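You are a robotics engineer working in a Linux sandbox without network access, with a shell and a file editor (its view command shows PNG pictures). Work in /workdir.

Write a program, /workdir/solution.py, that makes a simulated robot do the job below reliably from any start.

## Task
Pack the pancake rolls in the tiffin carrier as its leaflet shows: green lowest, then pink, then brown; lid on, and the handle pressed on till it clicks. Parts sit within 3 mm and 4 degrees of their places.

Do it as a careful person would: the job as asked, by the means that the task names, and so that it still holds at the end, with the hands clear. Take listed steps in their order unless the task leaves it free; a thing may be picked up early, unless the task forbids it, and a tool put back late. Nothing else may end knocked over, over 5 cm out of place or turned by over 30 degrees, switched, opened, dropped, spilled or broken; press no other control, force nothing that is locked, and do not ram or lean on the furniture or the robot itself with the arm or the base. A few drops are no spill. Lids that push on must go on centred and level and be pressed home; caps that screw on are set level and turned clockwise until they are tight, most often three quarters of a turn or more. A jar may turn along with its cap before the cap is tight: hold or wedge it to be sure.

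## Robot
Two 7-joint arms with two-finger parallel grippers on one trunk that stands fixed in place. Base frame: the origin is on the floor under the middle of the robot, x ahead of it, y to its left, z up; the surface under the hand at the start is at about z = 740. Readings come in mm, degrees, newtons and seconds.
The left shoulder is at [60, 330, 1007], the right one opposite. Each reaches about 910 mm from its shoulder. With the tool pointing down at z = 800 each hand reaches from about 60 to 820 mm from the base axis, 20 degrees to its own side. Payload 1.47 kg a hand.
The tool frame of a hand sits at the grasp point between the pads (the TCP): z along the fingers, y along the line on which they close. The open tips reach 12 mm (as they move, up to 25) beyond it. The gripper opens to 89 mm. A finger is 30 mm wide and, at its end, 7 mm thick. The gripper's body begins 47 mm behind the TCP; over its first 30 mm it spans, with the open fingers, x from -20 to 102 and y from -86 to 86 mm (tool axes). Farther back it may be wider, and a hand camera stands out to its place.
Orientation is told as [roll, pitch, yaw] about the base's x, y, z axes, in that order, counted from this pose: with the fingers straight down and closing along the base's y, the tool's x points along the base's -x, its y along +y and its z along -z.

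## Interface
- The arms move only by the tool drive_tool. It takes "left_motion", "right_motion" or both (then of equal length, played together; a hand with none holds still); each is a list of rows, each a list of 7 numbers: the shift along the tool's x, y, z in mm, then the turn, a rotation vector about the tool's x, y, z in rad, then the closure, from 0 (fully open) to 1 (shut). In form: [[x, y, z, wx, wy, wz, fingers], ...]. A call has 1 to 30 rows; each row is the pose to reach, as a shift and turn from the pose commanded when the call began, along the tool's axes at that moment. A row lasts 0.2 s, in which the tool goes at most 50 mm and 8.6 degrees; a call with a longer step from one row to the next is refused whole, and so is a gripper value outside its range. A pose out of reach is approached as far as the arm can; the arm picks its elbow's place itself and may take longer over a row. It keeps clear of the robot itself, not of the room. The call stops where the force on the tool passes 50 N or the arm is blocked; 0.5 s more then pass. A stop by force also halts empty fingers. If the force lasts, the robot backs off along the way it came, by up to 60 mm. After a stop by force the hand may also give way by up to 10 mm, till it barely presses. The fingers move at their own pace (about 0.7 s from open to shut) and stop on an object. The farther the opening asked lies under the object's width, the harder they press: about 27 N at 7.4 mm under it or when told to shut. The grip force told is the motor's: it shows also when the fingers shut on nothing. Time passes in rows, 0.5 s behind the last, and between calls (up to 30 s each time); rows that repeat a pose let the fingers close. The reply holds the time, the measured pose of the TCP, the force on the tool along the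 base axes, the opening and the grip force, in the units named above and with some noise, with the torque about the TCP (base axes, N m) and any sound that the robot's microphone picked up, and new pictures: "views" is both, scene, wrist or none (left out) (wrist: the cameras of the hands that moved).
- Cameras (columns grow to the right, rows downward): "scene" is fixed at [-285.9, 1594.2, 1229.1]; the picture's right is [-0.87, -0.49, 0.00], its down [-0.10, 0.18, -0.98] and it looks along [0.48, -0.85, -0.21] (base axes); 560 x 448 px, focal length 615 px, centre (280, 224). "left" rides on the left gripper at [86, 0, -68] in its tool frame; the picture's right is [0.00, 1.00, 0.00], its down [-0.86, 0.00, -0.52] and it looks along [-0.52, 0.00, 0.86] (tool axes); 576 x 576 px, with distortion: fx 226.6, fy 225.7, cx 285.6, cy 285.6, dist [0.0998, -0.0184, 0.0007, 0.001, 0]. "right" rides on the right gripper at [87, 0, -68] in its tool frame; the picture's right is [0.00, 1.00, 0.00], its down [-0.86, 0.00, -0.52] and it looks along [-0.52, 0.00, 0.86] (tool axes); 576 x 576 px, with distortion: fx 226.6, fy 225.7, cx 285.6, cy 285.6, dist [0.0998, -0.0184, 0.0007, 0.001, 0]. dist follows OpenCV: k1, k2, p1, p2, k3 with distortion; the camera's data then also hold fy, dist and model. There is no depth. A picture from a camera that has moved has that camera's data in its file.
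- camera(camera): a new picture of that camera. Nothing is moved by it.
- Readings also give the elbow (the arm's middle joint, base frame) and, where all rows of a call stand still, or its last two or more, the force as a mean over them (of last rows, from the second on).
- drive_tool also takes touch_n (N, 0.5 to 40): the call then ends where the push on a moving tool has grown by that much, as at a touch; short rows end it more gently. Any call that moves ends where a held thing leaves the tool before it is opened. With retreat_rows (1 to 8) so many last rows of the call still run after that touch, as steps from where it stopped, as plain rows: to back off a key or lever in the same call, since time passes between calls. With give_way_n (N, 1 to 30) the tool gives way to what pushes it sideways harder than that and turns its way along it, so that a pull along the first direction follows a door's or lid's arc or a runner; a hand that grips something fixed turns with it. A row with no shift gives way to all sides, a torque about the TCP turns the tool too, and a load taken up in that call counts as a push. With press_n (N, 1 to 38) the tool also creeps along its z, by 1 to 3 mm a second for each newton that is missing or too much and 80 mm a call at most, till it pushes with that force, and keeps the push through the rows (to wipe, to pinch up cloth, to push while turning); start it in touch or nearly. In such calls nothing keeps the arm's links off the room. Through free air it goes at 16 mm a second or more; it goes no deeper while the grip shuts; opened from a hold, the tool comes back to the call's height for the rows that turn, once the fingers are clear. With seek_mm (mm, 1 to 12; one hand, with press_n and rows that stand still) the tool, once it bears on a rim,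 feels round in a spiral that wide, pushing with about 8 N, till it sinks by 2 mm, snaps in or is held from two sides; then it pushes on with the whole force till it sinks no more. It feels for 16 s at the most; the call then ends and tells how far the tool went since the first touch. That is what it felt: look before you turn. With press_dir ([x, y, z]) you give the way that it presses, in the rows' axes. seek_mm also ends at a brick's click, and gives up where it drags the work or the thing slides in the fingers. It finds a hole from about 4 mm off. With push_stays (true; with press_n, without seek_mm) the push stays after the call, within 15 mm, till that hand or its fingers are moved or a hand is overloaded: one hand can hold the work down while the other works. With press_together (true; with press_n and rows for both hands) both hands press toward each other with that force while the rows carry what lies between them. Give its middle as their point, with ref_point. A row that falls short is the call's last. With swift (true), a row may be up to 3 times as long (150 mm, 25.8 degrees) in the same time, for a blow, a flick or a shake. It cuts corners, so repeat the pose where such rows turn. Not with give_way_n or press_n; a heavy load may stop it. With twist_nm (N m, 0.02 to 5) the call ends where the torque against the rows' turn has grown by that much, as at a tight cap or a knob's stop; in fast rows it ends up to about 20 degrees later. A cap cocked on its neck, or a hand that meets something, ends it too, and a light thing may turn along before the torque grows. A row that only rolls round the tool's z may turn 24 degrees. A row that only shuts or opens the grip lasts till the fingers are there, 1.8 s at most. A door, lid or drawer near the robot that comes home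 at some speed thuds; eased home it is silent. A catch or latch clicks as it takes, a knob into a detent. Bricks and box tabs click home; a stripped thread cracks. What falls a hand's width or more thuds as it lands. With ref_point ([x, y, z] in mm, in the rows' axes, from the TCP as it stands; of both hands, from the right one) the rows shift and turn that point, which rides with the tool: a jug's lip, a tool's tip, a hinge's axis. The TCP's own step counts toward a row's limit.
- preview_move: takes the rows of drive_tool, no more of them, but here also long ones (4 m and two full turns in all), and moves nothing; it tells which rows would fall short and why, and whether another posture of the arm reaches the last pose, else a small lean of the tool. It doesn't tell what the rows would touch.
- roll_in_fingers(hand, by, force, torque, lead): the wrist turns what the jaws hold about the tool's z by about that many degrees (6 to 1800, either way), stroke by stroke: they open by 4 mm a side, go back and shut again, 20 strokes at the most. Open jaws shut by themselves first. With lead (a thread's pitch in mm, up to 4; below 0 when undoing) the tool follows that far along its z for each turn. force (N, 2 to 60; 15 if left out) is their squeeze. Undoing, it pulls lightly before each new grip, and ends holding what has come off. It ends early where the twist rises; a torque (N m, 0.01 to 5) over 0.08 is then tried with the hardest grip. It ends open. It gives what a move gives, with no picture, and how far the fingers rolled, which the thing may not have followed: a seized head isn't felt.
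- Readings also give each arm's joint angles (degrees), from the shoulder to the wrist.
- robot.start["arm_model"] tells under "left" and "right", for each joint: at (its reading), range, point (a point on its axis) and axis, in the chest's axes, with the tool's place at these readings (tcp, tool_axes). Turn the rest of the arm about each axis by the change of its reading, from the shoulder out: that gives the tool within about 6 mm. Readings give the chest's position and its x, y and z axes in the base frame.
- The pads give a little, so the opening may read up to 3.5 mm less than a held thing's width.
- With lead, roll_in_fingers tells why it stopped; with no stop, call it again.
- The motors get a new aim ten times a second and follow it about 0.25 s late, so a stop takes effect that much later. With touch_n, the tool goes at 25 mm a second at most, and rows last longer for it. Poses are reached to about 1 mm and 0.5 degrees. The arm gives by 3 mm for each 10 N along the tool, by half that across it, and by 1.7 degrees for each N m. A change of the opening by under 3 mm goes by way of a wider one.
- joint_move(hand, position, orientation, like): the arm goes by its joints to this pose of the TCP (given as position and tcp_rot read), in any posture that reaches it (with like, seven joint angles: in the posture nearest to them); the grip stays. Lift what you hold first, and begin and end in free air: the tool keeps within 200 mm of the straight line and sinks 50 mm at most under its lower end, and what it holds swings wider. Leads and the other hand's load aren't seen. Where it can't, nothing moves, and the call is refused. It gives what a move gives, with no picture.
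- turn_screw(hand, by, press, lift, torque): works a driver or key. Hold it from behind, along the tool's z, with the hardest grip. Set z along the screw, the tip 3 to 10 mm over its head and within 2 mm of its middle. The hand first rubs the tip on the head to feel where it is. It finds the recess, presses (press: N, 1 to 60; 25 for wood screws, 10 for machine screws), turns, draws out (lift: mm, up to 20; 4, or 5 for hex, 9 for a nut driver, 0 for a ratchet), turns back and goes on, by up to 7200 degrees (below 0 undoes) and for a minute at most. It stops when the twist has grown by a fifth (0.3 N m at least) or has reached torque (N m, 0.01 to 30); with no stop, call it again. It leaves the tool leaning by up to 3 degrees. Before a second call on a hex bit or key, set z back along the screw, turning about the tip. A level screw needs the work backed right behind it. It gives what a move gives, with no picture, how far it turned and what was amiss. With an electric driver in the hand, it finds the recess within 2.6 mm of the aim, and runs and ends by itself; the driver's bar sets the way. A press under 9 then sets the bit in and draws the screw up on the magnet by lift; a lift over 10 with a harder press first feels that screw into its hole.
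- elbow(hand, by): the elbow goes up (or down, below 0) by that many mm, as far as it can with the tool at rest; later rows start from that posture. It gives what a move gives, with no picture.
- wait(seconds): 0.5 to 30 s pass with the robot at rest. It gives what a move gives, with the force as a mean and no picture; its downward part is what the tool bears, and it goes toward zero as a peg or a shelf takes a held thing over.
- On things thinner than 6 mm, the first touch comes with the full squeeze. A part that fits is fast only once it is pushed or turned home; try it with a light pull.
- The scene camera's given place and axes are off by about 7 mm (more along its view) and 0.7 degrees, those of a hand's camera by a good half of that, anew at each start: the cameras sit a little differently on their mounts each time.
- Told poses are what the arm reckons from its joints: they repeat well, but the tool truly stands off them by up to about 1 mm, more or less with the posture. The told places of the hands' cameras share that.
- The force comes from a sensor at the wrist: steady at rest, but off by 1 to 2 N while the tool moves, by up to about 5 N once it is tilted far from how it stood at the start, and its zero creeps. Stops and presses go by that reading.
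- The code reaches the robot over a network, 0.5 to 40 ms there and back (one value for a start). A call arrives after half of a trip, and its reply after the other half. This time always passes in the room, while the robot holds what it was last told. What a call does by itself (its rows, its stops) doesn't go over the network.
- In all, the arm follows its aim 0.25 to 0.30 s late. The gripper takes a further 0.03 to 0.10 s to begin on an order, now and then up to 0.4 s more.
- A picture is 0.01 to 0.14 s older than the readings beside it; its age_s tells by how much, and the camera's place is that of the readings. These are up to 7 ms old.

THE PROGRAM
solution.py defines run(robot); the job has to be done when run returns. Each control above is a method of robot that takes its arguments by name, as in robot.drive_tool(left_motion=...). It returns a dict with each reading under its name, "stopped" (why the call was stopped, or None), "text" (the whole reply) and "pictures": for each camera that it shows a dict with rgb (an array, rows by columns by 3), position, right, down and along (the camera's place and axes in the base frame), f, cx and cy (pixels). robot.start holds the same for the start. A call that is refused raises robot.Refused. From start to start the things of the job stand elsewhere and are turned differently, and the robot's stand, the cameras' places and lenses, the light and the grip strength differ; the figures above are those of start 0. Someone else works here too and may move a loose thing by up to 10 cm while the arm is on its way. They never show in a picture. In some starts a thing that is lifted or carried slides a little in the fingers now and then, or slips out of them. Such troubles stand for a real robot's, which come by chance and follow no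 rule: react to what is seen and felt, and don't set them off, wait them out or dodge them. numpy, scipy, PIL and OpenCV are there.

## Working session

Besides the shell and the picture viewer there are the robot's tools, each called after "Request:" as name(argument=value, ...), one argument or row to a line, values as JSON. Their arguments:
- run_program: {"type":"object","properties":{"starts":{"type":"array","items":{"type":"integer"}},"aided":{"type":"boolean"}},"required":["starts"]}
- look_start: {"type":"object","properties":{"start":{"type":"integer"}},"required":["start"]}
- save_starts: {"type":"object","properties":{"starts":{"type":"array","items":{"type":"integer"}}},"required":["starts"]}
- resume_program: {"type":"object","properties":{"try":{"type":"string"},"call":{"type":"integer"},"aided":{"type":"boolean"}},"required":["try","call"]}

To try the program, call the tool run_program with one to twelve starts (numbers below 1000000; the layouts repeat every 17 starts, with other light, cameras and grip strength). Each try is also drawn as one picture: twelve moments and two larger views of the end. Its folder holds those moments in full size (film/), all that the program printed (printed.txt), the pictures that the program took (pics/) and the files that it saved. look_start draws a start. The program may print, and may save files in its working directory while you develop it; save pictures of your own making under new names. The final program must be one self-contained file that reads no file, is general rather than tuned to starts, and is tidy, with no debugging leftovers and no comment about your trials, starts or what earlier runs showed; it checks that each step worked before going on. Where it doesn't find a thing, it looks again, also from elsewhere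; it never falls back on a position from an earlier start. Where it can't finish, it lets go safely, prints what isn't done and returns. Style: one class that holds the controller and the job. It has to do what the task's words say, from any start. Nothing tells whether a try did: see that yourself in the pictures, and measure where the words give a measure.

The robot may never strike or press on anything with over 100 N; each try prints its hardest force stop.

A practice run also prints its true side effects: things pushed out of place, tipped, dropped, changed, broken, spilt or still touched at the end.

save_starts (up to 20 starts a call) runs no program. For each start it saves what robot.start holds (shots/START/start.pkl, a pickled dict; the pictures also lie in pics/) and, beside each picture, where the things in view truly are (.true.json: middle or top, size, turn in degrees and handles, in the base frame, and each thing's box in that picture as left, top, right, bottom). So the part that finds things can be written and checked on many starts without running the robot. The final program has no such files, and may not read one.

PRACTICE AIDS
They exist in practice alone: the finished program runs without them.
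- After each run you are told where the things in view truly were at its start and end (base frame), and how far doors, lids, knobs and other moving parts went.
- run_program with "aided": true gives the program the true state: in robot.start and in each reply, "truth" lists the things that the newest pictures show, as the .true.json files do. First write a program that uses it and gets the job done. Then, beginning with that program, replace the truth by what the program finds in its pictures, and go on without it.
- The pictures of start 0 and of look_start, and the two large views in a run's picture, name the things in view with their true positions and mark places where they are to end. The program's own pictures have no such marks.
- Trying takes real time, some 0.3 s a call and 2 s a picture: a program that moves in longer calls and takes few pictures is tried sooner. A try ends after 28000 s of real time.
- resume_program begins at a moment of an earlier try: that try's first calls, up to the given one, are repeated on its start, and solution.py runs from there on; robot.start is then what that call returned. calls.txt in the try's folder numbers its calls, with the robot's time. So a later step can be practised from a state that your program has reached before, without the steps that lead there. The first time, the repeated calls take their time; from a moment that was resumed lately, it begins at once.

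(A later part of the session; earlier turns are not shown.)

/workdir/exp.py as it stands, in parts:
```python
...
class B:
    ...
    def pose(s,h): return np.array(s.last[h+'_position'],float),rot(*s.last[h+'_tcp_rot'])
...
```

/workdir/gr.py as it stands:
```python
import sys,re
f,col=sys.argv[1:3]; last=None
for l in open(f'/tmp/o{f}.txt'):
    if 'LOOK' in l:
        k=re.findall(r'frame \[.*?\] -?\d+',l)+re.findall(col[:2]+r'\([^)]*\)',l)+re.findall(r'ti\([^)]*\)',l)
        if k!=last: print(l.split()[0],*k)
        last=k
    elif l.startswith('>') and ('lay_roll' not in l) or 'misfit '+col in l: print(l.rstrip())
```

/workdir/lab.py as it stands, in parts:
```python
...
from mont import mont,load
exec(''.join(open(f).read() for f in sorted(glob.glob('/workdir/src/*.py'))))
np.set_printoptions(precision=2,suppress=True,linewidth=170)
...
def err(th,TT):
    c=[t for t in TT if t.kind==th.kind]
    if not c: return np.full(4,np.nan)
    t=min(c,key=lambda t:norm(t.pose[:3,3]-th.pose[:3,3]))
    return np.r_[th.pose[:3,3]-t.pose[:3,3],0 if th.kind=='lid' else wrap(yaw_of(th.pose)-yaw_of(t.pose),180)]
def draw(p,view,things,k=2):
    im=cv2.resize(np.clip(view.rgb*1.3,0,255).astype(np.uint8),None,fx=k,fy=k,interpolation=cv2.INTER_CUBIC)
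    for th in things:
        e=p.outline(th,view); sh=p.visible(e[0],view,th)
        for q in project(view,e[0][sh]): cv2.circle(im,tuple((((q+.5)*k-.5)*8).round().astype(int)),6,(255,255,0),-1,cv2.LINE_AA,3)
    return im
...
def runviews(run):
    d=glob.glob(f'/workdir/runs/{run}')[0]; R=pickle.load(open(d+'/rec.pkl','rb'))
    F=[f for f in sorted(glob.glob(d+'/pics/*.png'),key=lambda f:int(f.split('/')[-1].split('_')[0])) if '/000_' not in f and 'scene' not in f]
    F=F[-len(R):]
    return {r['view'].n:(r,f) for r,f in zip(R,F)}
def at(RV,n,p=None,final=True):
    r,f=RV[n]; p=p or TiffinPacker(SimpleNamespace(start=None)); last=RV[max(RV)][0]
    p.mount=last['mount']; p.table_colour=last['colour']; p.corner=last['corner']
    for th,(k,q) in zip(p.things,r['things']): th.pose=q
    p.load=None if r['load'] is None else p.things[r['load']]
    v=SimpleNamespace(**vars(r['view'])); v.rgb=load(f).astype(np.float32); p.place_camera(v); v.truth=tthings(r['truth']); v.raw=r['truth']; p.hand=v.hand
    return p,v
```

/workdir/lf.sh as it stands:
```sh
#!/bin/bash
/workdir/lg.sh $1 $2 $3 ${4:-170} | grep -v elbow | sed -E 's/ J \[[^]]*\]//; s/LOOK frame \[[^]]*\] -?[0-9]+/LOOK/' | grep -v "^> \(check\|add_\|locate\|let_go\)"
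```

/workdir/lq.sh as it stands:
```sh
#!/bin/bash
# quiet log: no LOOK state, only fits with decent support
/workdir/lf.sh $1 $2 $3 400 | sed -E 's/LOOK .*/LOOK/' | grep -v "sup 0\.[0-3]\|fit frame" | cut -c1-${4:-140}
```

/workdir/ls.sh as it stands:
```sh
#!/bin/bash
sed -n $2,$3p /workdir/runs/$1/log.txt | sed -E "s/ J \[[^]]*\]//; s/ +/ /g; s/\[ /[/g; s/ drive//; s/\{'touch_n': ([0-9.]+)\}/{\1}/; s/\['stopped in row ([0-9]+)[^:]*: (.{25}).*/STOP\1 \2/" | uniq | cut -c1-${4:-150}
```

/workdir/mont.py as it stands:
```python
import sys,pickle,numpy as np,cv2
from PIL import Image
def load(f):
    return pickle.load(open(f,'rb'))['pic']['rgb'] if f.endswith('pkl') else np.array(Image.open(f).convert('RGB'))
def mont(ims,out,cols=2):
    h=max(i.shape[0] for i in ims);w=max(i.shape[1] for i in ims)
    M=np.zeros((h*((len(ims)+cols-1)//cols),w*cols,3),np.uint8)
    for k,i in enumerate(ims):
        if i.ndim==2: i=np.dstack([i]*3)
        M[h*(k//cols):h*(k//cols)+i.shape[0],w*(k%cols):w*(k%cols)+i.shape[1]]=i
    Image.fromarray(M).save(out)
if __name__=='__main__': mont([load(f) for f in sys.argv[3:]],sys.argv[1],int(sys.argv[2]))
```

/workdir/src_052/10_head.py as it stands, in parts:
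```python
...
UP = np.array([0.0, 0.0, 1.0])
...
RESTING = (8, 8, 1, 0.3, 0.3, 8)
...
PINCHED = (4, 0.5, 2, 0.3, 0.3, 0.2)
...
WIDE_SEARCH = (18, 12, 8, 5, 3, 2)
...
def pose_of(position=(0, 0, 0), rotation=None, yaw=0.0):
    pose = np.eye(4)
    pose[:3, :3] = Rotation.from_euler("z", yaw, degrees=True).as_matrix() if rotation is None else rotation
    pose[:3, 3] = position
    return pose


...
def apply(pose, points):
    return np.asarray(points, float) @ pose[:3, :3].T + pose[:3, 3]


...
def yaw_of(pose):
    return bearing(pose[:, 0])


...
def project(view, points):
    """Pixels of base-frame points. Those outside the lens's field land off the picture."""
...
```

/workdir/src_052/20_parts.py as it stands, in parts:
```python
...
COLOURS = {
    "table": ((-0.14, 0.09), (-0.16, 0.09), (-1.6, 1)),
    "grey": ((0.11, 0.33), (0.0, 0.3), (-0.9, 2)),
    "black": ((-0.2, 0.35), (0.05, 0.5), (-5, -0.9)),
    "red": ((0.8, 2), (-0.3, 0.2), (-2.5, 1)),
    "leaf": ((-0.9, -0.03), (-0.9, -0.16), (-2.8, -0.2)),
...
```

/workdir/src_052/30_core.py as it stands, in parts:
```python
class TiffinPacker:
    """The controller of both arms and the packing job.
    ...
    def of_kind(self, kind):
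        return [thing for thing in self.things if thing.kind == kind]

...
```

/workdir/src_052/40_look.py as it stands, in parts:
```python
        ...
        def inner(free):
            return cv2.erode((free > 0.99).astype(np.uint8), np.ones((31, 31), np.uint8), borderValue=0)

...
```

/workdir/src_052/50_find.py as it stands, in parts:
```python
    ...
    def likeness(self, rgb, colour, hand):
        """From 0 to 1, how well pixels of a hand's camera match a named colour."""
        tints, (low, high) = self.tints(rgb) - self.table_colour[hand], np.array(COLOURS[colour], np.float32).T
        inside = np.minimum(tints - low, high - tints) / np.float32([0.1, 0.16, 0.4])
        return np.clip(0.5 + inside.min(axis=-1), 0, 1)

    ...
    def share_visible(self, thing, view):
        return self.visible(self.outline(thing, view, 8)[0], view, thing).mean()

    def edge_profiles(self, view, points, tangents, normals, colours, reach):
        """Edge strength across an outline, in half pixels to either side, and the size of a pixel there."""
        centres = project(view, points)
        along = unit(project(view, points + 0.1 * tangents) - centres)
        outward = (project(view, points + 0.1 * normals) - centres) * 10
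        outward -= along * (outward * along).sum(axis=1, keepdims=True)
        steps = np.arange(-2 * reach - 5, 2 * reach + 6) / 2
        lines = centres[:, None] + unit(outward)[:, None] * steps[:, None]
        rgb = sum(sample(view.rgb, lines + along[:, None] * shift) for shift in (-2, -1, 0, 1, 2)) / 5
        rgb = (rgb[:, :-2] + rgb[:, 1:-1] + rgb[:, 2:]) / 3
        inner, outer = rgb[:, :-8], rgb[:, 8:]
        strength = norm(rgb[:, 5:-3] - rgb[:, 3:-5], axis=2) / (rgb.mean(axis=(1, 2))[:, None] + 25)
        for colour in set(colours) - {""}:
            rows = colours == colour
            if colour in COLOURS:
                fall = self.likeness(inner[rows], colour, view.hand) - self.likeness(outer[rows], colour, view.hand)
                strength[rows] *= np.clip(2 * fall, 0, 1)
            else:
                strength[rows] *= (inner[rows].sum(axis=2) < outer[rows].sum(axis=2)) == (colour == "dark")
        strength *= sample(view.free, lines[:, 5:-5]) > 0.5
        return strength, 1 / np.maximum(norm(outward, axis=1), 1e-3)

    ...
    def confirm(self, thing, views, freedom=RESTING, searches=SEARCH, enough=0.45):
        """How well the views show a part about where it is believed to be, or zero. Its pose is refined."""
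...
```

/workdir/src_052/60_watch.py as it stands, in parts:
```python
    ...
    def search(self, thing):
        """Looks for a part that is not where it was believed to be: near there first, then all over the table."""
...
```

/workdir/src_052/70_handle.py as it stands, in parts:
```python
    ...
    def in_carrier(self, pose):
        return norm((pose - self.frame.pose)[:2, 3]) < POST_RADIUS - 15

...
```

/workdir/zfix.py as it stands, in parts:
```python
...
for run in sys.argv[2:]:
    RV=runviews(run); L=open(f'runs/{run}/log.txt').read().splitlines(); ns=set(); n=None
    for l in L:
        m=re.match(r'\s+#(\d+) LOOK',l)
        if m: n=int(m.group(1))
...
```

```bash
cd /workdir && python - <<'E'
import pickle,numpy as np
np.set_printoptions(precision=2,suppress=True,linewidth=170)
A=np.vstack([pickle.load(open(f'/tmp/z{i}.pkl','rb')) for i in (1,2)])
print(len(A))
for i in np.flatnonzero((abs(A[:,1,:4]).max(1)>1.6)|(abs(A[:,1,4])>2)|(A[:,1,5]<.65)): print(i,A[i,1],A[i,0,5])
print(np.percentile(A[:,1,5],[1,5,25,50]))
E
grep -nE "fit (green|pink|brown).*sup 0\.[0-5]" runs/052_*/log.txt | cut -c1-200 | head -40
```

```text
358
21 [  1.03   0.66   1.98   0.04  -0.09   0.88  16.13 -42.97   2.59  -1.22 276.2    2.     0.95  -0.62  -1.81] 0.8846567869186401
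23 [  0.97   0.55   1.73  -0.13   0.22   0.9   16.14 -43.03   2.91   0.04 277.13   2.     0.77  -0.67  -2.05] 0.8979624509811401
31 [  0.4   -0.36   1.94   0.4    0.07   0.78  16.05  41.41 -30.07  -3.38 234.22   3.     1.54   0.76  -0.01] 0.7818766832351685
33 [  0.26  -0.41   1.92   0.32   0.07   0.81  16.08  41.27 -29.27  -3.69 234.32   3.     1.66   0.74  -0.02] 0.7941756844520569
38 [ -0.92  -0.1   -0.93  -0.77  -0.13   0.48  15.98 -40.97   0.12  -3.1  325.08   1.    -0.    -0.67  -1.15] 0.0
39 [  0.17   1.1    0.79  -0.21   0.6    0.61  16.05  41.22  14.96 -95.87 319.1    1.     0.62  -1.31  -1.15] 0.5983498692512512
40 [ -0.58   0.13   0.04  -1.18  -2.11   0.59  15.97 -40.63  14.96 -95.87 319.1    1.     0.62  -1.31  -1.15] 0.5884899497032166
46 [ -0.36  -0.9   -0.75  -1.63  -0.73   0.89  16.   -45.38  -2.11  -0.26 312.17   1.    -0.39  -0.74   1.05] 0.8881717324256897
51 [ -0.49  -0.35  -0.72  -1.16   2.09   0.72  16.01  40.61   0.97   0.26 299.92   1.    -0.23  -0.81   1.03] 0.791414201259613
54 [  1.39  -0.81   0.99  -1.7   -2.64   0.88  15.95  42.49  -1.34  -1.05 312.33   1.    -0.4   -0.88   0.79] 0.8660576939582825
61 [  1.27  -0.05   2.25  -0.48   0.84   0.72  16.    43.31   2.78   2.12 273.69   2.     0.98  -0.43  -0.89] 0.7215304374694824
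110 [ -0.33   0.4   -0.43  -0.11  -0.82   0.65  16.06 -42.74  27.33   0.84 230.25   3.    -0.1   -0.5    0.33] 0.6492791175842285
143 [ -2.77  -0.4   -2.8    0.11  -0.26   0.7   15.96  37.53  -1.81   2.31 328.97   1.    -0.03   0.51   0.2 ] 0.7051578164100647
145 [ -2.13  -1.44  -1.97  -0.92  -0.39   0.65  15.96  37.49  -1.64   4.04 322.28   1.     0.16   0.51   0.4 ] 0.6455710530281067
147 [ -4.05  -0.67  -3.78  -0.08   8.23   0.49  16.01  39.36  -3.17   3.26 322.01   1.     0.26   0.6    0.57] 0.4794478118419647
174 [ -0.23  -1.43  -0.33  -0.68  -2.59   0.77  16.03  40.2   -4.52  33.85 219.9    3.    -0.1    0.75   0.18] 0.7579716444015503
177 [  0.76   0.48   1.63   1.35  -1.33   0.58  16.05  40.74  -2.77  -0.04 308.92   1.     0.87   0.88  -0.49] 0.5650802850723267
179 [ -0.41   1.22  -0.32   1.78  -0.98   0.81  16.02  40.64  -4.29   0.32 314.05   1.     0.08   0.55  -0.14] 0.7978379130363464
196 [ -0.21  -0.16   0.16  -0.02  -2.22   0.71  16.1   -1.19  -4.81 -32.04 212.43   3.     0.38   0.15  -0.12] 0.7099355459213257
202 [ -0.04  -0.83  -0.     0.02  -2.31   0.78  16.08  -0.06  -6.32  30.88 225.65   3.     0.03   0.85  -0.07] 0.7768099904060364
207 [  1.73   0.01   1.99   0.41   1.83   0.7   16.01  41.84  -3.88   1.3  316.64   1.     0.26   0.4    0.63] 0.6940956115722656
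284 [  0.16  -1.44   0.64  -1.91   0.41   0.71  15.99   0.16   0.94   1.83 327.1    1.     0.48  -0.47   0.13] 0.6872026920318604
317 [  1.5   -0.63   1.84  -1.25  -0.83   0.78  16.09 -40.69 -28.56   5.45 232.04   3.     0.34  -0.62  -0.14] 0.7764875888824463
338 [  0.26  -0.09   0.3    0.01   2.19   0.65  16.08   0.89   2.25  -0.59 229.76   3.     0.04   0.11  -0.08] 0.644747793674469
[0.6  0.71 0.84 0.89]
runs/052_start101/log.txt:144:   fit green [57, 65, 52] sup 0.24 [748.6 333.  756. ] 177.4 moved 3.3 2.6 
runs/052_start101/log.txt:145:   fit green [57, 65, 52] sup 0.25 [749.8 329.8 756. ] -178.0 moved 0.3 2.0 
runs/052_start101/log.txt:146:   fit green [52, 48, 70] sup 0.29 [563.8 485.6 756. ] -174.5 moved 6.2 4.5 
runs/052_start101/log.txt:147:   fit green [52, 48, 70] sup 0.29 [568.1 488.  756. ] -174.3 moved 3.6 4.3 
runs/052_start101/log.txt:148:   fit green [59, 57, 48] sup 0.28 [739.1 254.4 756. ] -39.6 moved 3.5 10.4 
runs/052_start101/log.txt:149:   fit green [59, 57, 48] sup 0.16 [738.1 255.9 756. ] -46.3 moved 1.7 3.7 
runs/052_start101/log.txt:150:   fit green [52, 48, 70] sup 0.17 [578.4 417.9 755.9] -165.1 moved 9.7 5.1 
runs/052_start101/log.txt:151:   fit green [52, 48, 70] sup 0.10 [579.7 424.9 756. ] -158.1 moved 2.6 1.9 
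runs/052_start101/log.txt:152:   fit green [52, 48, 57] sup 0.35 [599.8 272.8 756. ] -39.1 moved 4.7 0.9 
runs/052_start101/log.txt:153:   fit green [52, 48, 57] sup 0.35 [599.8 272.8 756. ] -39.1 moved 4.7 0.9 
runs/052_start101/log.txt:154:   fit green [57, 48, 59] sup 0.20 [789.2 260.4 756.1] -126.8 moved 6.7 6.8 
runs/052_start101/log.txt:155:   fit green [57, 48, 59] sup 0.18 [783.8 259.9 756. ] -124.3 moved 1.3 4.3 
runs/052_start101/log.txt:160:   fit pink [19, 15, 23] sup 0.23 [ 568.9 -252.5  756. ] -89.5 moved 5.2 0.5 
runs/052_start101/log.txt:161:   fit pink [19, 15, 23] sup 0.22 [ 568.9 -251.4  756. ] -89.7 moved 4.1 0.3 
runs/052_start101/log.txt:162:   fit pink [25, 23, 15] sup 0.25 [ 735.8 -231.2  756. ] -159.7 moved 6.8 0.3 
runs/052_start101/log.txt:163:   fit pink [25, 23, 15] sup 0.25 [ 735.7 -231.2  756. ] -159.7 moved 6.9 0.3 
runs/052_start101/log.txt:164:   fit pink [19, 25, 23] sup 0.17 [ 661.4 -258.6  756. ] -159.7 moved 4.1 0.3 
runs/052_start101/log.txt:165:   fit pink [19, 25, 23] sup 0.17 [ 661.4 -258.6  756. ] -159.8 moved 4.2 0.2 
runs/052_start101/log.txt:166:   fit pink [25, 23, 19] sup 0.18 [ 609.  -165.3  756. ] -178.3 moved 4.5 1.7 
runs/052_start101/log.txt:167:   fit pink [25, 23, 19] sup 0.23 [ 610.  -163.8  756. ] 177.3 moved 2.8 2.7 
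runs/052_start101/log.txt:168:   fit pink [31, 23, 36] sup 0.21 [ 528.8 -161.3  756. ] 180.0 moved 6.4 0.0 
runs/052_start101/log.txt:169:   fit pink [31, 23, 36] sup 0.20 [ 525.9 -161.4  756. ] -179.7 moved 3.5 0.3 
runs/052_start101/log.txt:170:   fit pink [15, 19, 36] sup 0.19 [ 569.8 -332.4  756. ] -88.5 moved 5.1 1.5 
runs/052_start101/log.txt:171:   fit pink [15, 19, 36] sup 0.19 [ 569.8 -332.6  756. ] -88.6 moved 4.9 1.4 
runs/052_start101/log.txt:367:   fit green [176] sup 0.53 [774.5  51.3 808.8] -92.6 moved 0.3 0.0 err [ 0.5  0.3 -2.2] yaw 0.4 tilt 0.0/1
runs/052_start101/log.txt:368:   fit green [176] sup 0.53 [774.5  51.3 808.8] -92.6 moved 0.3 0.0 err [ 0.5  0.3 -2.2] yaw 0.4 tilt 0.0/1
runs/052_start101/log.txt:397:   fit green [186] sup 0.00 [565.6   5.6 751.5] -22.6 moved 0.0 0.0 err [-10.4 -50.4  -0.5] yaw 0.4 tilt 0.0/0
runs/052_start101/log.txt:398:   fit green [186] sup 0.00 [565.6   5.6 751.5] -22.6 moved 0.0 0.0 err [-10.4 -50.4  -0.5] yaw 0.4 tilt 0.0/0
runs/052_start101/log.txt:402:   fit green [188] sup 0.33 [724.9  53.7 758.8] -159.7 moved 3.7 0.3 err [21.9  1.7 -2.2] yaw -67.7 tilt 0.0/0
runs/052_start101/log.txt:403:   fit green [188] sup 0.36 [725.1  53.9 758.8] -160.0 moved 3.9 0.0 err [22.1  1.9 -2.2] yaw -68.0 tilt 0.0/0
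runs/052_start101/log.txt:404:   fit green [188] sup 0.24 [761.8   9.7 758.8] -150.2 moved 3.3 0.2 err [-22.2 -40.3  -2.2] yaw -57.2 tilt 0.0/0
runs/052_start101/log.txt:405:   fit green [188] sup 0.26 [762.7  13.5 758.8] -148.3 moved 2.9 1.7 err [-21.3 -36.5  -2.2] yaw -55.3 tilt 0.0/0
runs/052_start101/log.txt:456:   fit green [211] sup 0.53 [744.4  51.5 808.7] -92.4 moved 0.5 0.0 err [ 1.4  1.5 -4.3] yaw -0.4 tilt 0.2/0
runs/052_start101/log.txt:457:   fit green [211] sup 0.51 [744.4  51.4 808.8] -92.4 moved 0.4 0.0 err [ 1.4  1.4 -4.2] yaw -0.4 tilt 0.2/0
runs/052_start101/log.txt:1226:   fit brown [632] sup 0.56 [ 584.  -441.6  801.2] -148.2 moved 0.8 0.0 err [-1.  -0.6  0.2] yaw -0.2 tilt 0.2/1
runs/052_start101/log.txt:1227:   fit brown [632] sup 0.58 [ 584.  -441.6  801.2] -148.2 moved 0.8 0.0 err [-1.  -0.6  0.2] yaw -0.2 tilt 0.2/1
runs/052_start101/log.txt:1240:   fit brown [638] sup 0.53 [771.4  50.2 899.9] -92.1 moved 0.9 0.0 err [ 0.4 -0.8 -0.1] yaw -1.1 tilt 0.4/0
runs/052_start101/log.txt:1241:   fit brown [638] sup 0.52 [771.4  50.2 900.3] -92.1 moved 0.6 0.0 err [ 0.4 -0.8  0.3] yaw -1.1 tilt 0.4/0
runs/052_start85/log.txt:110:   fit pink [23, 31, 25] sup 0.14 [ 639.5 -176.2  756. ] -70.6 moved 2.4 0.6 
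runs/052_start85/log.txt:111:   fit pink [23, 31, 25] sup 0.15 [ 639.3 -176.   756. ] -70.5 moved 2.3 0.5 
```

```bash
cd /workdir && for s in 88 85; do grep -E 'LOOK|misfit|drift|> (ease|centre|lay_roll|thread|set_lid|press_h|complete)' runs/052_start$s/log.txt | grep -v drift > /tmp/o$s.txt; python gr.py $s green | awk '/complete pink/{exit} 1' | uniq | cut -c1-200; echo; done
```

```text
#15 frame [614.0, 63.0] -8
> complete tin
> thread_tin
#82 frame [614.0, 63.0] -8 ti(1.1,-0.9,957|-1,2)
#91 frame [614.0, 63.0] -8 ti(0.1,-1.0,767|0,0)
> complete green
> centre_top
#105 frame [614.0, 62.0] -9 ti(-0.0,-0.0,767|0,0)
#128 frame [614.0, 62.0] -9 gr(-30.3,-0.7,812|-1,1) ti(-0.0,-0.0,767|0,0)
#133 frame [614.0, 62.0] -9 gr(-41.6,0.5,761|0,0) ti(-0.0,-0.0,767|0,0)
   misfit green 0.11 [-41.9   0.3  15.9]
   misfit green 0.25 [-41.9   0.3  15.9]
#157 frame [614.0, 62.0] -9 gr(-41.6,0.5,761|0,0) gr(29.3,0.6,811|0,1) ti(-0.0,-0.0,767|0,0)
#162 frame [614.0, 62.0] -9 gr(-41.6,0.5,761|0,0) gr(40.3,1.3,761|0,0) ti(-0.0,-0.0,767|0,0)
   misfit green 1.51 [37.5  0.7 16.2]
   misfit green 0.25 [-41.5   0.5  16.8]
   misfit green 1.51 [37.5  0.7 16.2]
   misfit green 1.55 [37.5  0.7 16.2]
> ease_roll green 1 21
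#187 frame [614.0, 62.0] -9 gr(-41.6,0.5,761|0,0) gr(39.6,-0.8,761|0,0) ti(-0.0,-0.0,767|0,0)
   misfit green 1.70 [37.5 -2.4 16. ]
   misfit green 1.58 [37.5 -2.4 16. ]
#213 frame [614.0, 62.0] -9 gr(-41.6,0.5,761|0,0) gr(43.4,0.8,761|1,0) ti(-0.0,-0.0,767|0,0)
   misfit green 2.31 [39.4  0.  15.8]
#237 frame [614.0, 62.0] -9 gr(-41.6,0.5,761|0,0) gr(43.7,-1.2,761|-2,0) ti(-0.0,-0.0,767|0,0)
   misfit green 0.70 [43.3 -1.6 15.7]
   misfit green 0.61 [43.3 -1.6 15.7]
   misfit green 0.65 [43.1 -1.6 15.8]
   misfit green 0.21 [-41.5   0.4  16.6]
   misfit green 0.65 [43.1 -1.6 15.8]
   misfit green 0.21 [-41.5   0.4  16.6]
   misfit green 0.36 [-41.5   0.4  16.6]
#263 frame [614.0, 62.0] -9 gr(-41.6,0.5,761|0,0) gr(43.7,-1.2,761|-2,0) gr(1.1,-0.8,811|0,0) ti(-0.0,-0.0,767|0,0)
#268 frame [614.0, 62.0] -9 gr(1.1,-0.8,761|0,0) gr(-41.6,0.5,761|0,0) gr(43.7,-1.2,761|-2,0) ti(-0.0,-0.0,767|0,0)
   misfit green 0.33 [-0.3 -1.  16. ]
   misfit green 0.82 [43.6 -1.9 15.1]
   misfit green 0.17 [-41.5   0.1  16. ]
   misfit green 0.33 [-0.3 -1.  16. ]
   misfit green 0.20 [-0.3 -1.  16. ]
   misfit green 0.82 [43.6 -1.9 15.1]
   misfit green 0.85 [43.6 -1.9 15.1]
> ease_roll green 1 18
#294 frame [614.0, 62.0] -9 gr(1.1,-0.8,761|0,0) gr(-41.6,0.5,761|0,0) gr(43.6,-0.2,761|0,0) ti(-0.0,-0.0,767|0,0)
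   misfit green 0.63 [42.7 -1.7 15.6]
   misfit green 0.59 [42.7 -1.7 15.6]
   misfit green 0.35 [-0.1 -1.1 16.6]
   misfit green 0.53 [42.8 -1.4 15.9]
   misfit green 0.22 [-41.3   0.1  16.8]
   misfit green 0.35 [-0.1 -1.1 16.6]
   misfit green 0.26 [-0.1 -1.1 16.6]
   misfit green 0.22 [-41.3   0.1  16.8]
   misfit green 0.60 [-41.3   0.1  16.8]
> complete tin
> thread_tin
#314 frame [614.0, 62.0] -9 gr(1.1,-0.8,761|0,0) gr(-41.6,0.5,761|0,0) gr(43.6,-0.2,761|0,0) ti(-0.0,-0.0,767|0,0) ti(1.1,-0.8,956|-1,4)
#323 frame [614.0, 62.0] -9 gr(1.1,-0.8,761|0,0) gr(-41.6,0.5,761|0,0) gr(43.6,-0.2,761|0,0) ti(-0.0,-0.0,767|0,0) ti(-0.0,-0.0,812|-1,0)

#15 frame [485.0, 60.0] -86
> complete tin
> thread_tin
#112 frame [485.0, 60.0] -86 ti(0.9,-2.1,957|0,0)
#121 frame [485.0, 60.0] -86 ti(0.1,1.0,767|0,0)
> complete green
#148 frame [485.0, 60.0] -86 gr(-30.1,-0.9,812|-1,2) ti(0.1,1.0,767|0,0)
#156 frame [485.0, 60.0] -86 gr(-40.0,1.8,761|0,1) ti(0.1,1.0,767|0,0)
   misfit green 0.62 [-40.2   0.4  16.2]
   misfit green 0.55 [-40.2   0.4  16.2]
#179 frame [485.0, 60.0] -86 gr(-40.0,1.8,761|0,1) gr(30.1,0.9,811|1,1) ti(0.1,1.0,767|0,0)
#184 frame [485.0, 60.0] -86 gr(-40.0,1.8,761|0,1) gr(41.1,0.1,761|1,0) ti(0.1,1.0,767|0,0)
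   misfit green 0.44 [40.9 -0.7 16.3]
   misfit green 0.55 [-41.8  -1.7  18.2]
   misfit green 0.44 [40.9 -0.7 16.3]
   misfit green 0.43 [40.9 -0.7 16.3]
#206 frame [485.0, 60.0] -86 gr(38.1,0.3,761|1,0) gr(-28.9,2.0,809|1,2) ti(-3.0,0.2,767|0,0)
#208 frame [485.0, 60.0] -86 gr(38.1,0.3,761|1,0) ti(-3.0,0.2,767|0,0)
#213 frame [485.0, 60.0] -86 gr(38.1,0.3,761|1,0) gr(-34.1,0.4,812|0,4) ti(-3.0,0.2,767|0,0)
#218 frame [485.0, 60.0] -86 gr(-42.2,-1.1,761|0,1) gr(38.1,0.3,761|1,0) ti(-3.0,0.2,767|0,0)
> centre_top
#236 frame [484.0, 60.0] -86 gr(-39.2,-1.3,761|0,1) gr(41.1,0.1,761|2,0) ti(0.0,0.0,767|0,0)
   misfit green 0.29 [42.7  0.5 13.9]
   misfit green 1.22 [-38.4  -0.9  15.9]
   misfit green 0.29 [42.7  0.5 13.9]
   misfit green 1.22 [-38.4  -0.9  15.9]
   misfit green 1.26 [-38.4  -0.9  15.9]
> ease_roll green -1 21
#272 frame [484.0, 60.0] -86 gr(-38.1,-0.3,761|1,1) gr(41.1,0.1,761|2,0) ti(0.0,0.0,767|0,0)
   misfit green 1.30 [-38.1  -0.3  16.1]
#290 frame [484.0, 60.0] -86 gr(-45.0,1.1,761|-1,1) gr(41.1,0.1,761|2,0) ti(0.0,0.0,767|0,0)
   misfit green 1.13 [-45.4   0.5  16.2]
   misfit green 1.25 [-45.4   0.5  16.2]
#318 frame [484.0, 60.0] -86 gr(-41.0,1.9,761|0,1) gr(41.1,0.1,761|2,0) ti(0.0,0.0,767|0,0)
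   misfit green 0.74 [-40.5   1.6  16.2]
   misfit green 0.51 [-40.5   1.6  16.2]
   misfit green 0.34 [42.1 -1.  14. ]
   misfit green 0.73 [-40.5   1.6  16. ]
   misfit green 0.34 [42.1 -1.  14. ]
   misfit green 0.55 [42.1 -1.  14. ]
   misfit green 0.73 [-40.5   1.6  16. ]
   misfit green 0.55 [-40.5   1.6  16. ]
#335 frame [484.0, 60.0] -86 gr(-41.0,1.9,761|0,1) gr(41.1,0.1,761|2,0) gr(0.1,1.0,811|1,0) ti(0.0,0.0,767|0,0)
#340 frame [484.0, 60.0] -86 gr(-41.0,1.9,761|0,1) gr(1.0,-0.1,761|0,0) gr(41.1,0.1,761|2,0) ti(0.0,0.0,767|0,0)
   misfit green 0.42 [42.8 -1.  14.2]
   misfit green 0.87 [-40.6   2.2  16.2]
   misfit green 0.44 [ 1.3  0.2 16.6]
   misfit green 0.42 [42.8 -1.  14.2]
   misfit green 0.63 [42.8 -1.  14.2]
   misfit green 0.87 [-40.6   2.2  16.2]
   misfit green 0.61 [-40.6   2.2  16.2]
> ease_roll green -1 18
#366 frame [484.0, 60.0] -86 gr(-42.1,-0.1,761|0,1) gr(1.0,-0.1,761|0,0) gr(41.1,0.1,761|2,0) ti(0.0,0.0,767|0,0)
   misfit green 0.26 [-42.3   0.7  16.4]
   misfit green 0.23 [-42.3   0.7  16.4]
   misfit green 0.32 [42.6 -0.7 14.2]
   misfit green 0.28 [-42.4   0.8  16.1]
   misfit green 0.51 [ 1.5 -0.3 16.6]
   misfit green 0.32 [42.6 -0.7 14.2]
   misfit green 0.51 [42.6 -0.7 14.2]
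   misfit green 0.51 [ 1.5 -0.3 16.6]
   misfit green 0.58 [ 1.5 -0.3 16.6]
> complete tin
> thread_tin
#387 frame [484.0, 60.0] -86 gr(-42.1,-0.1,761|0,1) gr(1.0,-0.1,761|0,0) gr(41.1,0.1,761|2,0) ti(0.0,0.0,767|0,0) ti(-0.1,-2.0,956|0,1)
#396 frame [484.0, 60.0] -86 gr(-42.1,-0.1,761|0,1) gr(1.0,-0.1,761|0,0) gr(41.1,0.1,761|2,0) ti(0.0,0.0,767|0,0) ti(-1.1,-0.9,812|0,0)
```

```bash
cd /workdir && python - <<'E'
from lab import *
RV=runviews('052_start88'); ims=[];ims2=[]
for n in (162,187,213,237):
    p,v=at(RV,n); nx=min(k for k in RV if k>n); q,_=at(RV,nx)
    rolls=[r for r in q.of_kind('green') if q.in_carrier(r.pose)]
    c=project(v,q.frame.pose[:3,3]+15*UP); k=4
    for L,th in ((ims,[]),(ims2,rolls)):
        im=draw(q,v,th,k); x,y=(c*k).astype(int); L.append(im[max(y-210,0):y+210,x-210:x+210])
from PIL import Image
Image.fromarray(np.vstack([np.hstack(ims),np.hstack(ims2)])).save('/tmp/g88.png')
E
./ls.sh 052_start85 1 1 >/dev/null 2>&1; ./lq.sh 052_start85 184 219 | cut -c1-210
```

```text
 #184 LOOK
 fit tin [184] sup 0.83 [486.2 58.9 743.8] -86.1 moved 0.6 0.0 err [0.2 -1.1 -0.7] yaw -0.1 tilt 0.0/0
 drift [-0.1 -0.3 4.7]
 fit green [184] sup 0.86 [488.3 18.1 760.2] 5.6 moved 1.2 1.7 err [0.3 -0.9 -0.8] yaw 0.6 tilt 0.0/0
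 misfit green 0.44 [40.9 -0.7 16.3]
 fit green [184] sup 0.45 [484.3 99.6 762] 3.7 moved 2.7 0.7 err [0.3 -0.4 1] yaw -0.3 tilt 0.0/1
 fit green [184] sup 0.45 [484.3 99.6 762] 3.6 moved 2.7 0.8 err [0.3 -0.4 1] yaw -0.4 tilt 0.0/1
 misfit green 0.55 [-41.8 -1.7 18.2]
> search green 
 #185 t336 r 4 [424.5 96.9 986.9] [-0.1 19.9 -176.5] F [0.4 -0.4 1.8] w 28.8 0.1 
 #186 LOOK
 fit green [186] sup 0.87 [484 98.7 759.8] -178.8 moved 1.5 1.2 err [0 -1.3 -1.2] yaw -2.8 tilt 0.0/1
 #187 t337 r 1 [403.1 81.2 982] [-0.2 20 -176.5] F [-0.1 0 1.4] w 28.8 0.1 
 #189 t340 r 4 [336.4 35.4 967.4] [-0.1 20 -176.6] F [0.2 -0.1 1.2] w 28.8 0.1 
 #190 LOOK
 fit green [186, 190] sup 0.75 [485.1 99.9 759.7] -176.6 moved 1.6 5.0 
 misfit green 0.44 [40.9 -0.7 16.3]
 misfit green 0.43 [40.9 -0.7 16.3]
> pick_up green left [475.3 94.6 787.1 2.5 -10.1 19.4]
 #191 t350 r 10 [340.1 -294.2 1033.3] [-0.3 3.4 -179.4] F [0.2 0.4 -0.1] w 28.8 0.0 
 #193 t352 r 3 [339.9 -360.6 1047.8] [0.1 0.2 179.9] F [0 0.2 0.4] w 28.8 0.1 
 #194 t355 l 10 [456.3 84.8 964.2] [-10.4 19.1 179.3] F [0.1 -0.1 0.2] w 29.2 0.2 
 #196 t363 l 6 {3} [456.1 83.5 842.3] [-10.9 18.8 179.1] F [0.6 -0.2 0.3] w 29.2 0.0 
 #197 LOOK
 fit green [197] sup 0.88 [481.5 99.8 759.9] -175.2 moved 3.6 1.4 err [-2.5 -0.2 -1.1] yaw 0.8 tilt 4.6/1
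 #198 t366 l 13 {3} [471.3 93.9 788.2] [-10.5 19.1 -179.7] F [0.3 -0.1 1] w 29.2 0.1 ['TOUCH13']
 #199 t368 l 7 [471.3 93.9 788.2] [-10.5 19.1 -179.7] F [0.1 0 0.6] w 25.9 0.1 
 #200 t370 l 8 [471.3 93.9 788.2] [-10.5 19.1 -179.7] F [0.1 0 0.5] w 24.5 0.1 
 #201 t371 l 1 [471.3 93.9 788.2] [-10.5 19.1 -179.7] F [0 -0.1 0.6] w 24.5 0.7 
 #202 t372 l 1 [471.3 93.9 788.2] [-10.5 19.1 -179.7] F [0.2 -0.1 0.6] w 24.5 0.8 
 #203 t373 l 1 [471.3 93.9 788.2] [-10.5 19.1 -179.7] F [-0.2 -0.1 0.6] w 24.5 0.3 
 #204 t375 l 8 [471.2 93.8 788.4] [-10.5 19.1 -179.7] F [-0.1 0.3 0.5] w 23.6 1.4 
 #205 t377 l 6 [473.2 82.9 836.9] [-10.8 18.9 -179.4] F [0 -0.1 -0.4] w 23.6 1.5 
> lay_roll -1 
 #206 LOOK
 fit green [206] sup 0.51 [484.1 88.6 808.8] -175.0 moved 1.5 0.0 err [-0.9 -0.4 -0.2] yaw -0.0 tilt 4.7/2
 fit green [206] sup 0.48 [484.1 88.6 808.8] -175.0 moved 1.5 0.0 err [-0.9 -0.4 -0.2] yaw -0.0 tilt 4.7/2
 #207 t379 l 8 [374.6 103.2 979.6] [-10.7 23.5 179.2] F [0.4 0 -0.3] w 23.6 1.2 
 #208 LOOK
 fit tin [208] sup 0.85 [483.3 62.5 745.3] -86.3 moved 4.8 0.2 err [-1.7 -0.5 0.8] yaw -0.3 tilt 0.1/0
 drift [2.6 0.8 4.7]
 #210 t382 l 4 [469 88.3 971.9] [-11.1 23.7 179.2] F [0.3 0 -0.1] w 23.6 0.8 
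 #212 t389 l 7 {3} [468.1 87.5 838.2] [-11.2 23.8 179.2] F [0.2 -0.2 -0.2] w 23.6 0.9 
 #213 LOOK
 fit green [213] sup 0.73 [481.6 93.2 811.4] -176.3 moved 0.3 0.0 err [-1.4 -0.8 -0.6] yaw -0.3 tilt 0.3/4
 fit tin [213, 208] sup 0.85 [483.4 62.2 746.3] -86.4 moved 1.0 0.1 err [-1.6 -0.8 1.8] yaw -0.4 tilt 0.1/0
 drift [2.4 0.4 4.7]
 #214 t394 l 15 {2} [467.4 96.1 789.9] [-10.8 23.4 179.3] F [0.1 0.2 0] w 23.6 0.4 
 #215 t396 l 5 [467.4 96.1 790] [-10.8 23.4 179.3] F [0.3 -0.1 0.3] w 29.5 0.0 
 #216 t398 l 5 [451.7 89.4 826.2] [-10.8 23.3 179.3] F [0 0 0.1] w 29.5 0.1 
 #217 t399 l 6 [430.1 75.3 971] [-10.8 23.3 179.3] F [0.1 -0.3 0] w 29.5 0.1 
 #218 LOOK
 fit tin [218] sup 0.83 [482.9 62.2 746.1] -86.1 moved 0.5 0.3 err [-2.1 -0.8 1.6] yaw -0.1 tilt 0.0/0
 drift [2.8 0.9 4.7]
> centre_top 
 #219 t402 l 7 [421.8 77.8 965.7] [-5.5 21.8 136.6] F [-0.1 -0.3 0] w 15.7 0.0 
```

View /tmp/g88.png

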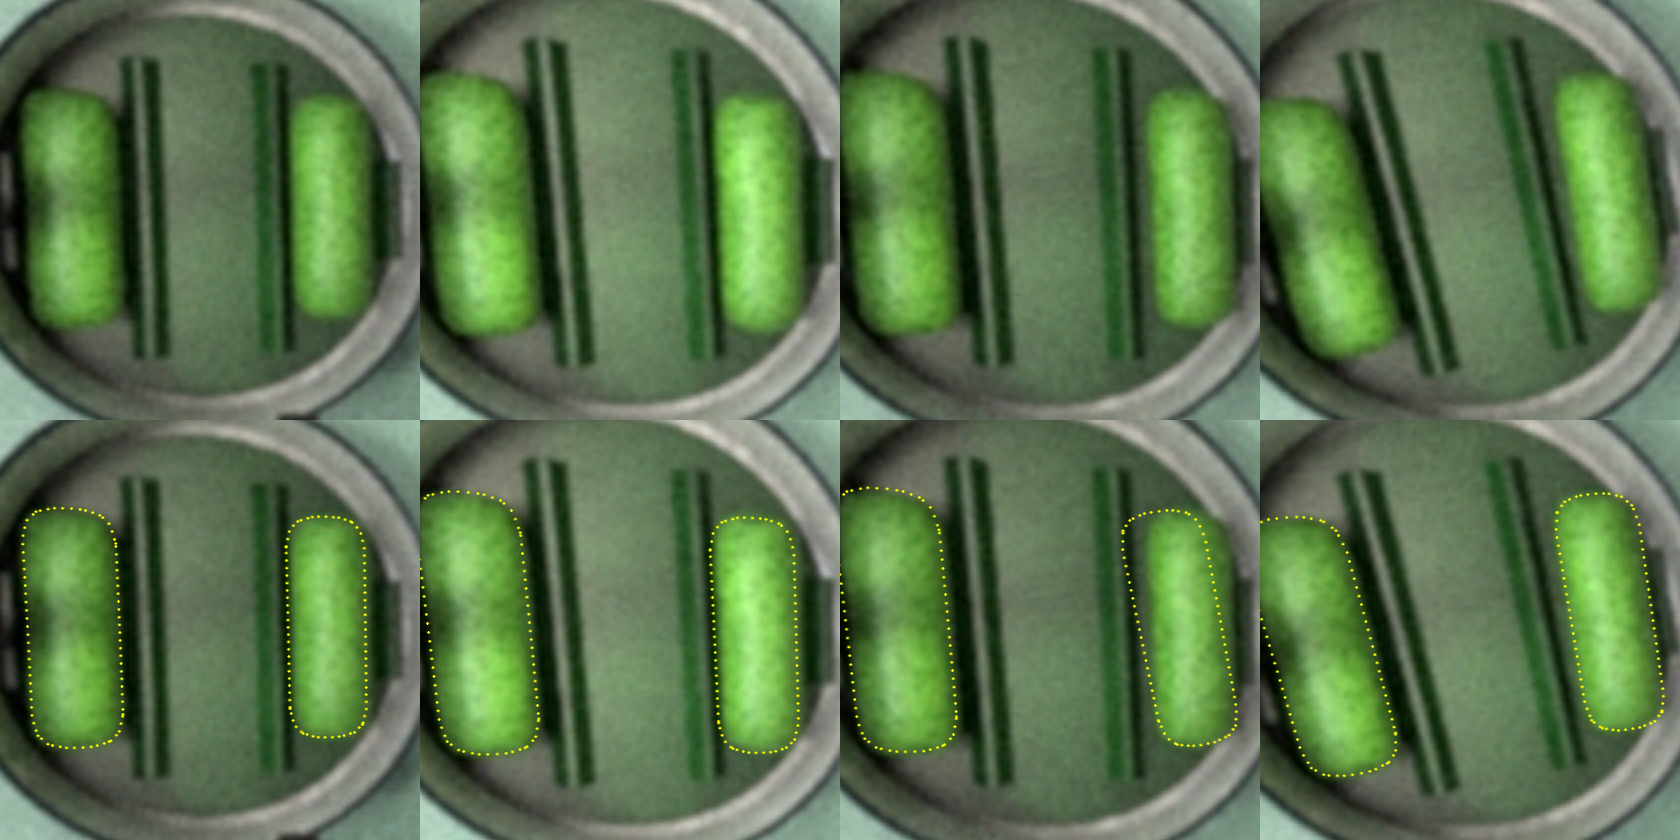

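```bash
cd /workdir && cat > gfix.py <<'E'
from lab import *
import re,inspect,textwrap
src=''.join(open(f).read() for f in sorted(glob.glob('src/*.py')))
m=re.search(r'    def edge_profiles.*?\n\n',src,re.S).group(0)
old='fall = self.likeness(inner[rows], colour, view.hand) - self.likeness(outer[rows], colour, view.hand)'
def mk(new):
    d={}; exec(textwrap.dedent(m.replace(old,new)),globals(),d); return d['edge_profiles']
rel='np.minimum(1,(outer[rows].sum(-1)+1)/(inner[rows].sum(-1)+1))'
V=[(mk(old),-2),(mk(old),-1.5),(mk(old),-1.2),(mk(old+f'*({rel} if colour=="green" else 1)'),-2),(mk(old+f'*({rel} if colour=="green" else 1)'),-1.5)]
out=[];G=COLOURS['green']
for run in sys.argv[2:]:
    RV=runviews(run); L=open(f'runs/{run}/log.txt').read().splitlines(); ns=set(); n=None
    for l in L:
        q=re.match(r'\s+#(\d+) LOOK',l)
        if q: n=int(q.group(1))
        if re.match(r'\s+misfit green',l): ns.add(n)
    for n in sorted(ns)[:6]:
        p,v=at(RV,n)
        tins=sorted([t for t in p.of_kind('tin') if t.pose is not None and p.in_carrier(t.pose)],key=lambda t:t.pose[2,3]); p.stack=[p.frame]+tins
        if len(tins)!=1 or not p.confirm(tins[0],[v],(4,4,1,.3,.3,3)): continue
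        top=tins[-1]; R=top.pose[:2,:2]; et=err(top,v.truth)
        for r in p.of_kind('green'):
            if r.pose is None or not p.in_carrier(r.pose): continue
            b=r.pose; row=[]
            for f,lo in V:
                TiffinPacker.edge_profiles=f; COLOURS['green']=(*G[:2],(lo,1))
                r.pose=pose_of([*b[:2,3],top.pose[2,3]+16],yaw=yaw_of(b))
                s=p.confirm(r,[v],enough=0.1); e=err(r,v.truth); x=apply(inv(top.pose),r.pose[:3,3])[0]
                row.append([*((e-et)[:2]@R),e[3]-et[3],s,x,int(run.split('start')[1]),n])
            out.append(row); COLOURS['green']=G; TiffinPacker.edge_profiles=V[0][0]
pickle.dump(np.array(out),open(sys.argv[1],'wb'))
E
export OMP_NUM_THREADS=1 OPENBLAS_NUM_THREADS=1; time (timeout 170 python gfix.py /tmp/z1.pkl $(ls runs | grep ^052) & timeout 170 python gfix.py /tmp/z2.pkl $(ls runs | grep ^050); wait); cat > gs.py <<'E'
import pickle,numpy as np
np.set_printoptions(precision=2,suppress=True,linewidth=170)
A=np.vstack([pickle.load(open(f'/tmp/z{i}.pkl','rb')) for i in (1,2)]); A=A[~np.isnan(A).any((1,2))]; print(A.shape)
for k in range(A.shape[1]):
    o=abs(A[:,k,4])>20
    print(k,'rms',np.sqrt((A[:,k,:3]**2).mean(0)),'p95',np.percentile(abs(A[:,k,:3]),95,axis=0),'max',abs(A[:,k,:3]).max(0),'sup',np.percentile(A[:,k,3],[0,2,10,50]),'bias %.2f'%(A[o,k,0]*np.sign(A[o,k,4])).mean())
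for a in A[(abs(A[:,:,:2]).max((1,2))>1.8)|(A[:,:,3].min(1)<.55)]: print(a[0,4:],a[:,0],a[:,1],a[:,3])
E
python gs.py
```

```text
(144, 5, 7)
0 rms [0.72 0.55 1.08] p95 [1.21 1.05 1.64] max [4.05 1.44 8.23] sup [0.48 0.59 0.77 0.87] bias -0.03
1 rms [0.65 0.52 1.27] p95 [1.03 1.05 1.95] max [ 4.99  1.37 10.22] sup [0.56 0.76 0.8  0.89] bias -0.10
2 rms [0.51 0.52 0.94] p95 [1.01 1.11 1.76] max [1.31 1.38 4.2 ] sup [0.52 0.65 0.78 0.87] bias -0.08
3 rms [0.93 0.54 1.86] p95 [1.15 1.07 1.96] max [ 5.13  1.35 10.74] sup [0.56 0.64 0.78 0.89] bias -0.21
4 rms [0.74 0.53 1.48] p95 [1.05 1.   1.94] max [ 4.99  1.35 10.22] sup [0.57 0.75 0.79 0.88] bias -0.14
[-40.96  85.   184.  ] [-0.92 -0.33 -0.37 -0.37 -0.37] [-0.1  -0.28 -0.25 -0.21 -0.2 ] [0.48 0.79 0.81 0.78 0.78]
[-45.39  85.   290.  ] [-0.36 -0.32 -0.28  4.39  4.  ] [-0.9  -0.77 -0.49 -0.95 -0.93] [0.89 0.87 0.82 0.56 0.57]
[-40.91  86.   152.  ] [0.2  0.33 0.42 0.21 0.32] [-0.26  0.21 -1.37 -0.11  0.14] [0.83 0.72 0.52 0.83 0.72]
[ 37.52  88.   162.  ] [-2.77 -1.03 -1.31 -1.3  -1.3 ] [-0.4  -0.28 -0.28 -0.23 -0.23] [0.7  0.89 0.87 0.87 0.87]
[ 37.48  88.   187.  ] [-2.13 -0.29 -0.58 -0.57 -0.58] [-1.44 -0.97 -1.02 -0.95 -0.96] [0.65 0.88 0.87 0.85 0.85]
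[ 39.36  88.   213.  ] [-4.05 -0.22 -0.27 -4.16 -0.28] [-0.67 -0.47 -0.48 -0.79 -0.49] [0.49 0.88 0.87 0.63 0.87]
[ 43.25  88.   237.  ] [-0.46 -4.99 -0.47 -5.13 -4.99] [-0.31 -0.6  -0.32 -1.07 -0.91] [0.89 0.56 0.89 0.65 0.65]
[ 44.63  67.   234.  ] [-0.45 -0.45 -0.39 -5.12 -0.37] [-0.42 -0.41 -0.36 -1.07 -0.36] [0.87 0.87 0.87 0.56 0.87]
real	0m50.556s
user	1m13.040s
sys	0m0.257s
```

```bash
cd /workdir && sed -i 's/^V=.*/V=[(mk(old),x) for x in (-2,-1.45,-1.4,-1.3)]/' gfix.py && cat > gfix2.py <<'E'
from lab import *
import re
out=[];G=COLOURS['green']
for run in sys.argv[2:]:
    RV=runviews(run); L=open(f'runs/{run}/log.txt').read().splitlines(); ns=set()
    for l in L:
        q=re.match(r'\s+fit green \[(\d+)\]',l)
        if q: ns.add(int(q.group(1)))
    for n in sorted(ns)[:10]+sorted(RV)[:12:3]:
        p,v=at(RV,n)
        for r in p.of_kind('green') if n in ns else [t for t in v.truth if t.kind=='green']:
            if r.pose is None or n in ns and (p.in_carrier(r.pose) and r is not p.load): continue
            if r is not p.load and (p.load or p.share_visible(r,v)<.6): continue
            b=r.pose; row=[]
            for lo in (-2,-1.45,-1.3):
                COLOURS['green']=(*G[:2],(lo,1)); r.pose=b
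                s=p.confirm(r,[v],*((PINCHED,(24,16,10,6,4,3,2)) if r is p.load else (RESTING,WIDE_SEARCH)),enough=0.01); e=err(r,v.truth)
                row.append([*(e[:3]@r.pose[:3,:3]),e[3],s,0 if r is p.load else 1 if n in ns else 2,int(run.split('start')[1]),n])
            out.append(row); r.pose=b
pickle.dump(np.array(out),open(sys.argv[1],'wb'))
E
export OMP_NUM_THREADS=1 OPENBLAS_NUM_THREADS=1; (timeout 170 python gfix.py /tmp/z1.pkl $(ls runs | grep ^052) & timeout 170 python gfix.py /tmp/z2.pkl $(ls runs | grep ^050); wait); python gs.py;  (timeout 170 python gfix2.py /tmp/y1.pkl $(ls runs | grep ^052) & timeout 170 python gfix2.py /tmp/y2.pkl $(ls runs | grep ^050); wait); python - <<'E'
import pickle,numpy as np
np.set_printoptions(precision=2,suppress=True,linewidth=170)
B=np.vstack([pickle.load(open(f'/tmp/y{i}.pkl','rb')) for i in (1,2)]); B=B[~np.isnan(B).any((1,2))]; B=B[abs(B[:,0,:2]).max(1)<8]
for c in range(3):
    A=B[B[:,0,5]==c]; print(['held','table','survey'][c],len(A))
    for k in range(3): print('  ',k,'rms',np.sqrt((A[:,k,:4]**2).mean(0)),'max',abs(A[:,k,:4]).max(0),'sup',np.percentile(A[:,k,4],[0,2,10,50]),'diff',abs(A[:,k,:4]-A[:,0,:4]).max(0))
    for a in A[A[:,0,4]-A[:,1,4]>.15]: print('      ',a[0,6:],a[:,4])
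E
```

```text
(144, 4, 7)
0 rms [0.72 0.55 1.08] p95 [1.21 1.05 1.64] max [4.05 1.44 8.23] sup [0.48 0.59 0.77 0.87] bias -0.03
1 rms [0.65 0.52 1.27] p95 [1.05 1.   1.96] max [ 4.95  1.38 10.21] sup [0.58 0.76 0.8  0.88] bias -0.10
2 rms [0.65 0.52 1.29] p95 [1.05 1.   2.02] max [ 4.94  1.38 10.2 ] sup [0.57 0.76 0.8  0.89] bias -0.11
3 rms [0.5  0.51 0.87] p95 [1.   1.02 1.61] max [1.26 1.38 4.02] sup [0.59 0.71 0.8  0.89] bias -0.07
[-40.96  85.   184.  ] [-0.92 -0.34 -0.42 -0.42] [-0.1  -0.28 -0.22 -0.25] [0.48 0.79 0.8  0.81]
[ 37.52  88.   162.  ] [-2.77 -1.11 -1.21 -1.26] [-0.4  -0.29 -0.27 -0.24] [0.7  0.88 0.86 0.87]
[ 37.48  88.   187.  ] [-2.13 -0.3  -0.36 -0.5 ] [-1.44 -0.96 -0.98 -1.02] [0.65 0.89 0.89 0.9 ]
[ 39.36  88.   213.  ] [-4.05 -0.23 -0.24 -0.27] [-0.67 -0.47 -0.47 -0.48] [0.49 0.88 0.88 0.87]
[ 43.25  88.   237.  ] [-0.46 -4.95 -4.94 -0.47] [-0.31 -0.62 -0.67 -0.28] [0.89 0.58 0.57 0.89]
held 67
   0 rms [0.99 0.59 6.19 0.79] max [ 3.37  1.82 49.75  3.62] sup [0.06 0.37 0.48 0.62] diff [0. 0. 0. 0.]
   1 rms [0.99 0.59 6.19 0.79] max [ 3.37  1.82 49.75  3.62] sup [0.06 0.4  0.48 0.62] diff [0.21 0.06 0.8  0.  ]
   2 rms [0.99 0.59 6.19 0.79] max [ 3.37  1.82 49.75  3.62] sup [0.06 0.41 0.48 0.62] diff [0.28 0.08 0.77 0.  ]
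table 101
   0 rms [0.87 1.   0.29 0.44] max [2.71 2.58 0.75 1.14] sup [0.72 0.76 0.79 0.87] diff [0. 0. 0. 0.]
   1 rms [0.87 1.   0.29 0.44] max [2.71 2.58 0.75 1.14] sup [0.72 0.76 0.8  0.87] diff [0.01 0.   0.   0.01]
   2 rms [0.87 1.   0.29 0.44] max [2.71 2.58 0.75 1.14] sup [0.72 0.74 0.78 0.87] diff [0.02 0.05 0.   0.28]
survey 139
   0 rms [0. 0. 0. 0.] max [0. 0. 0. 0.] sup [0.6  0.67 0.76 0.89] diff [0. 0. 0. 0.]
   1 rms [0. 0. 0. 0.] max [0. 0. 0. 0.] sup [0.6  0.67 0.76 0.89] diff [0. 0. 0. 0.]
   2 rms [0. 0. 0. 0.] max [0. 0. 0. 0.] sup [0.6  0.67 0.76 0.89] diff [0. 0. 0. 0.]
```

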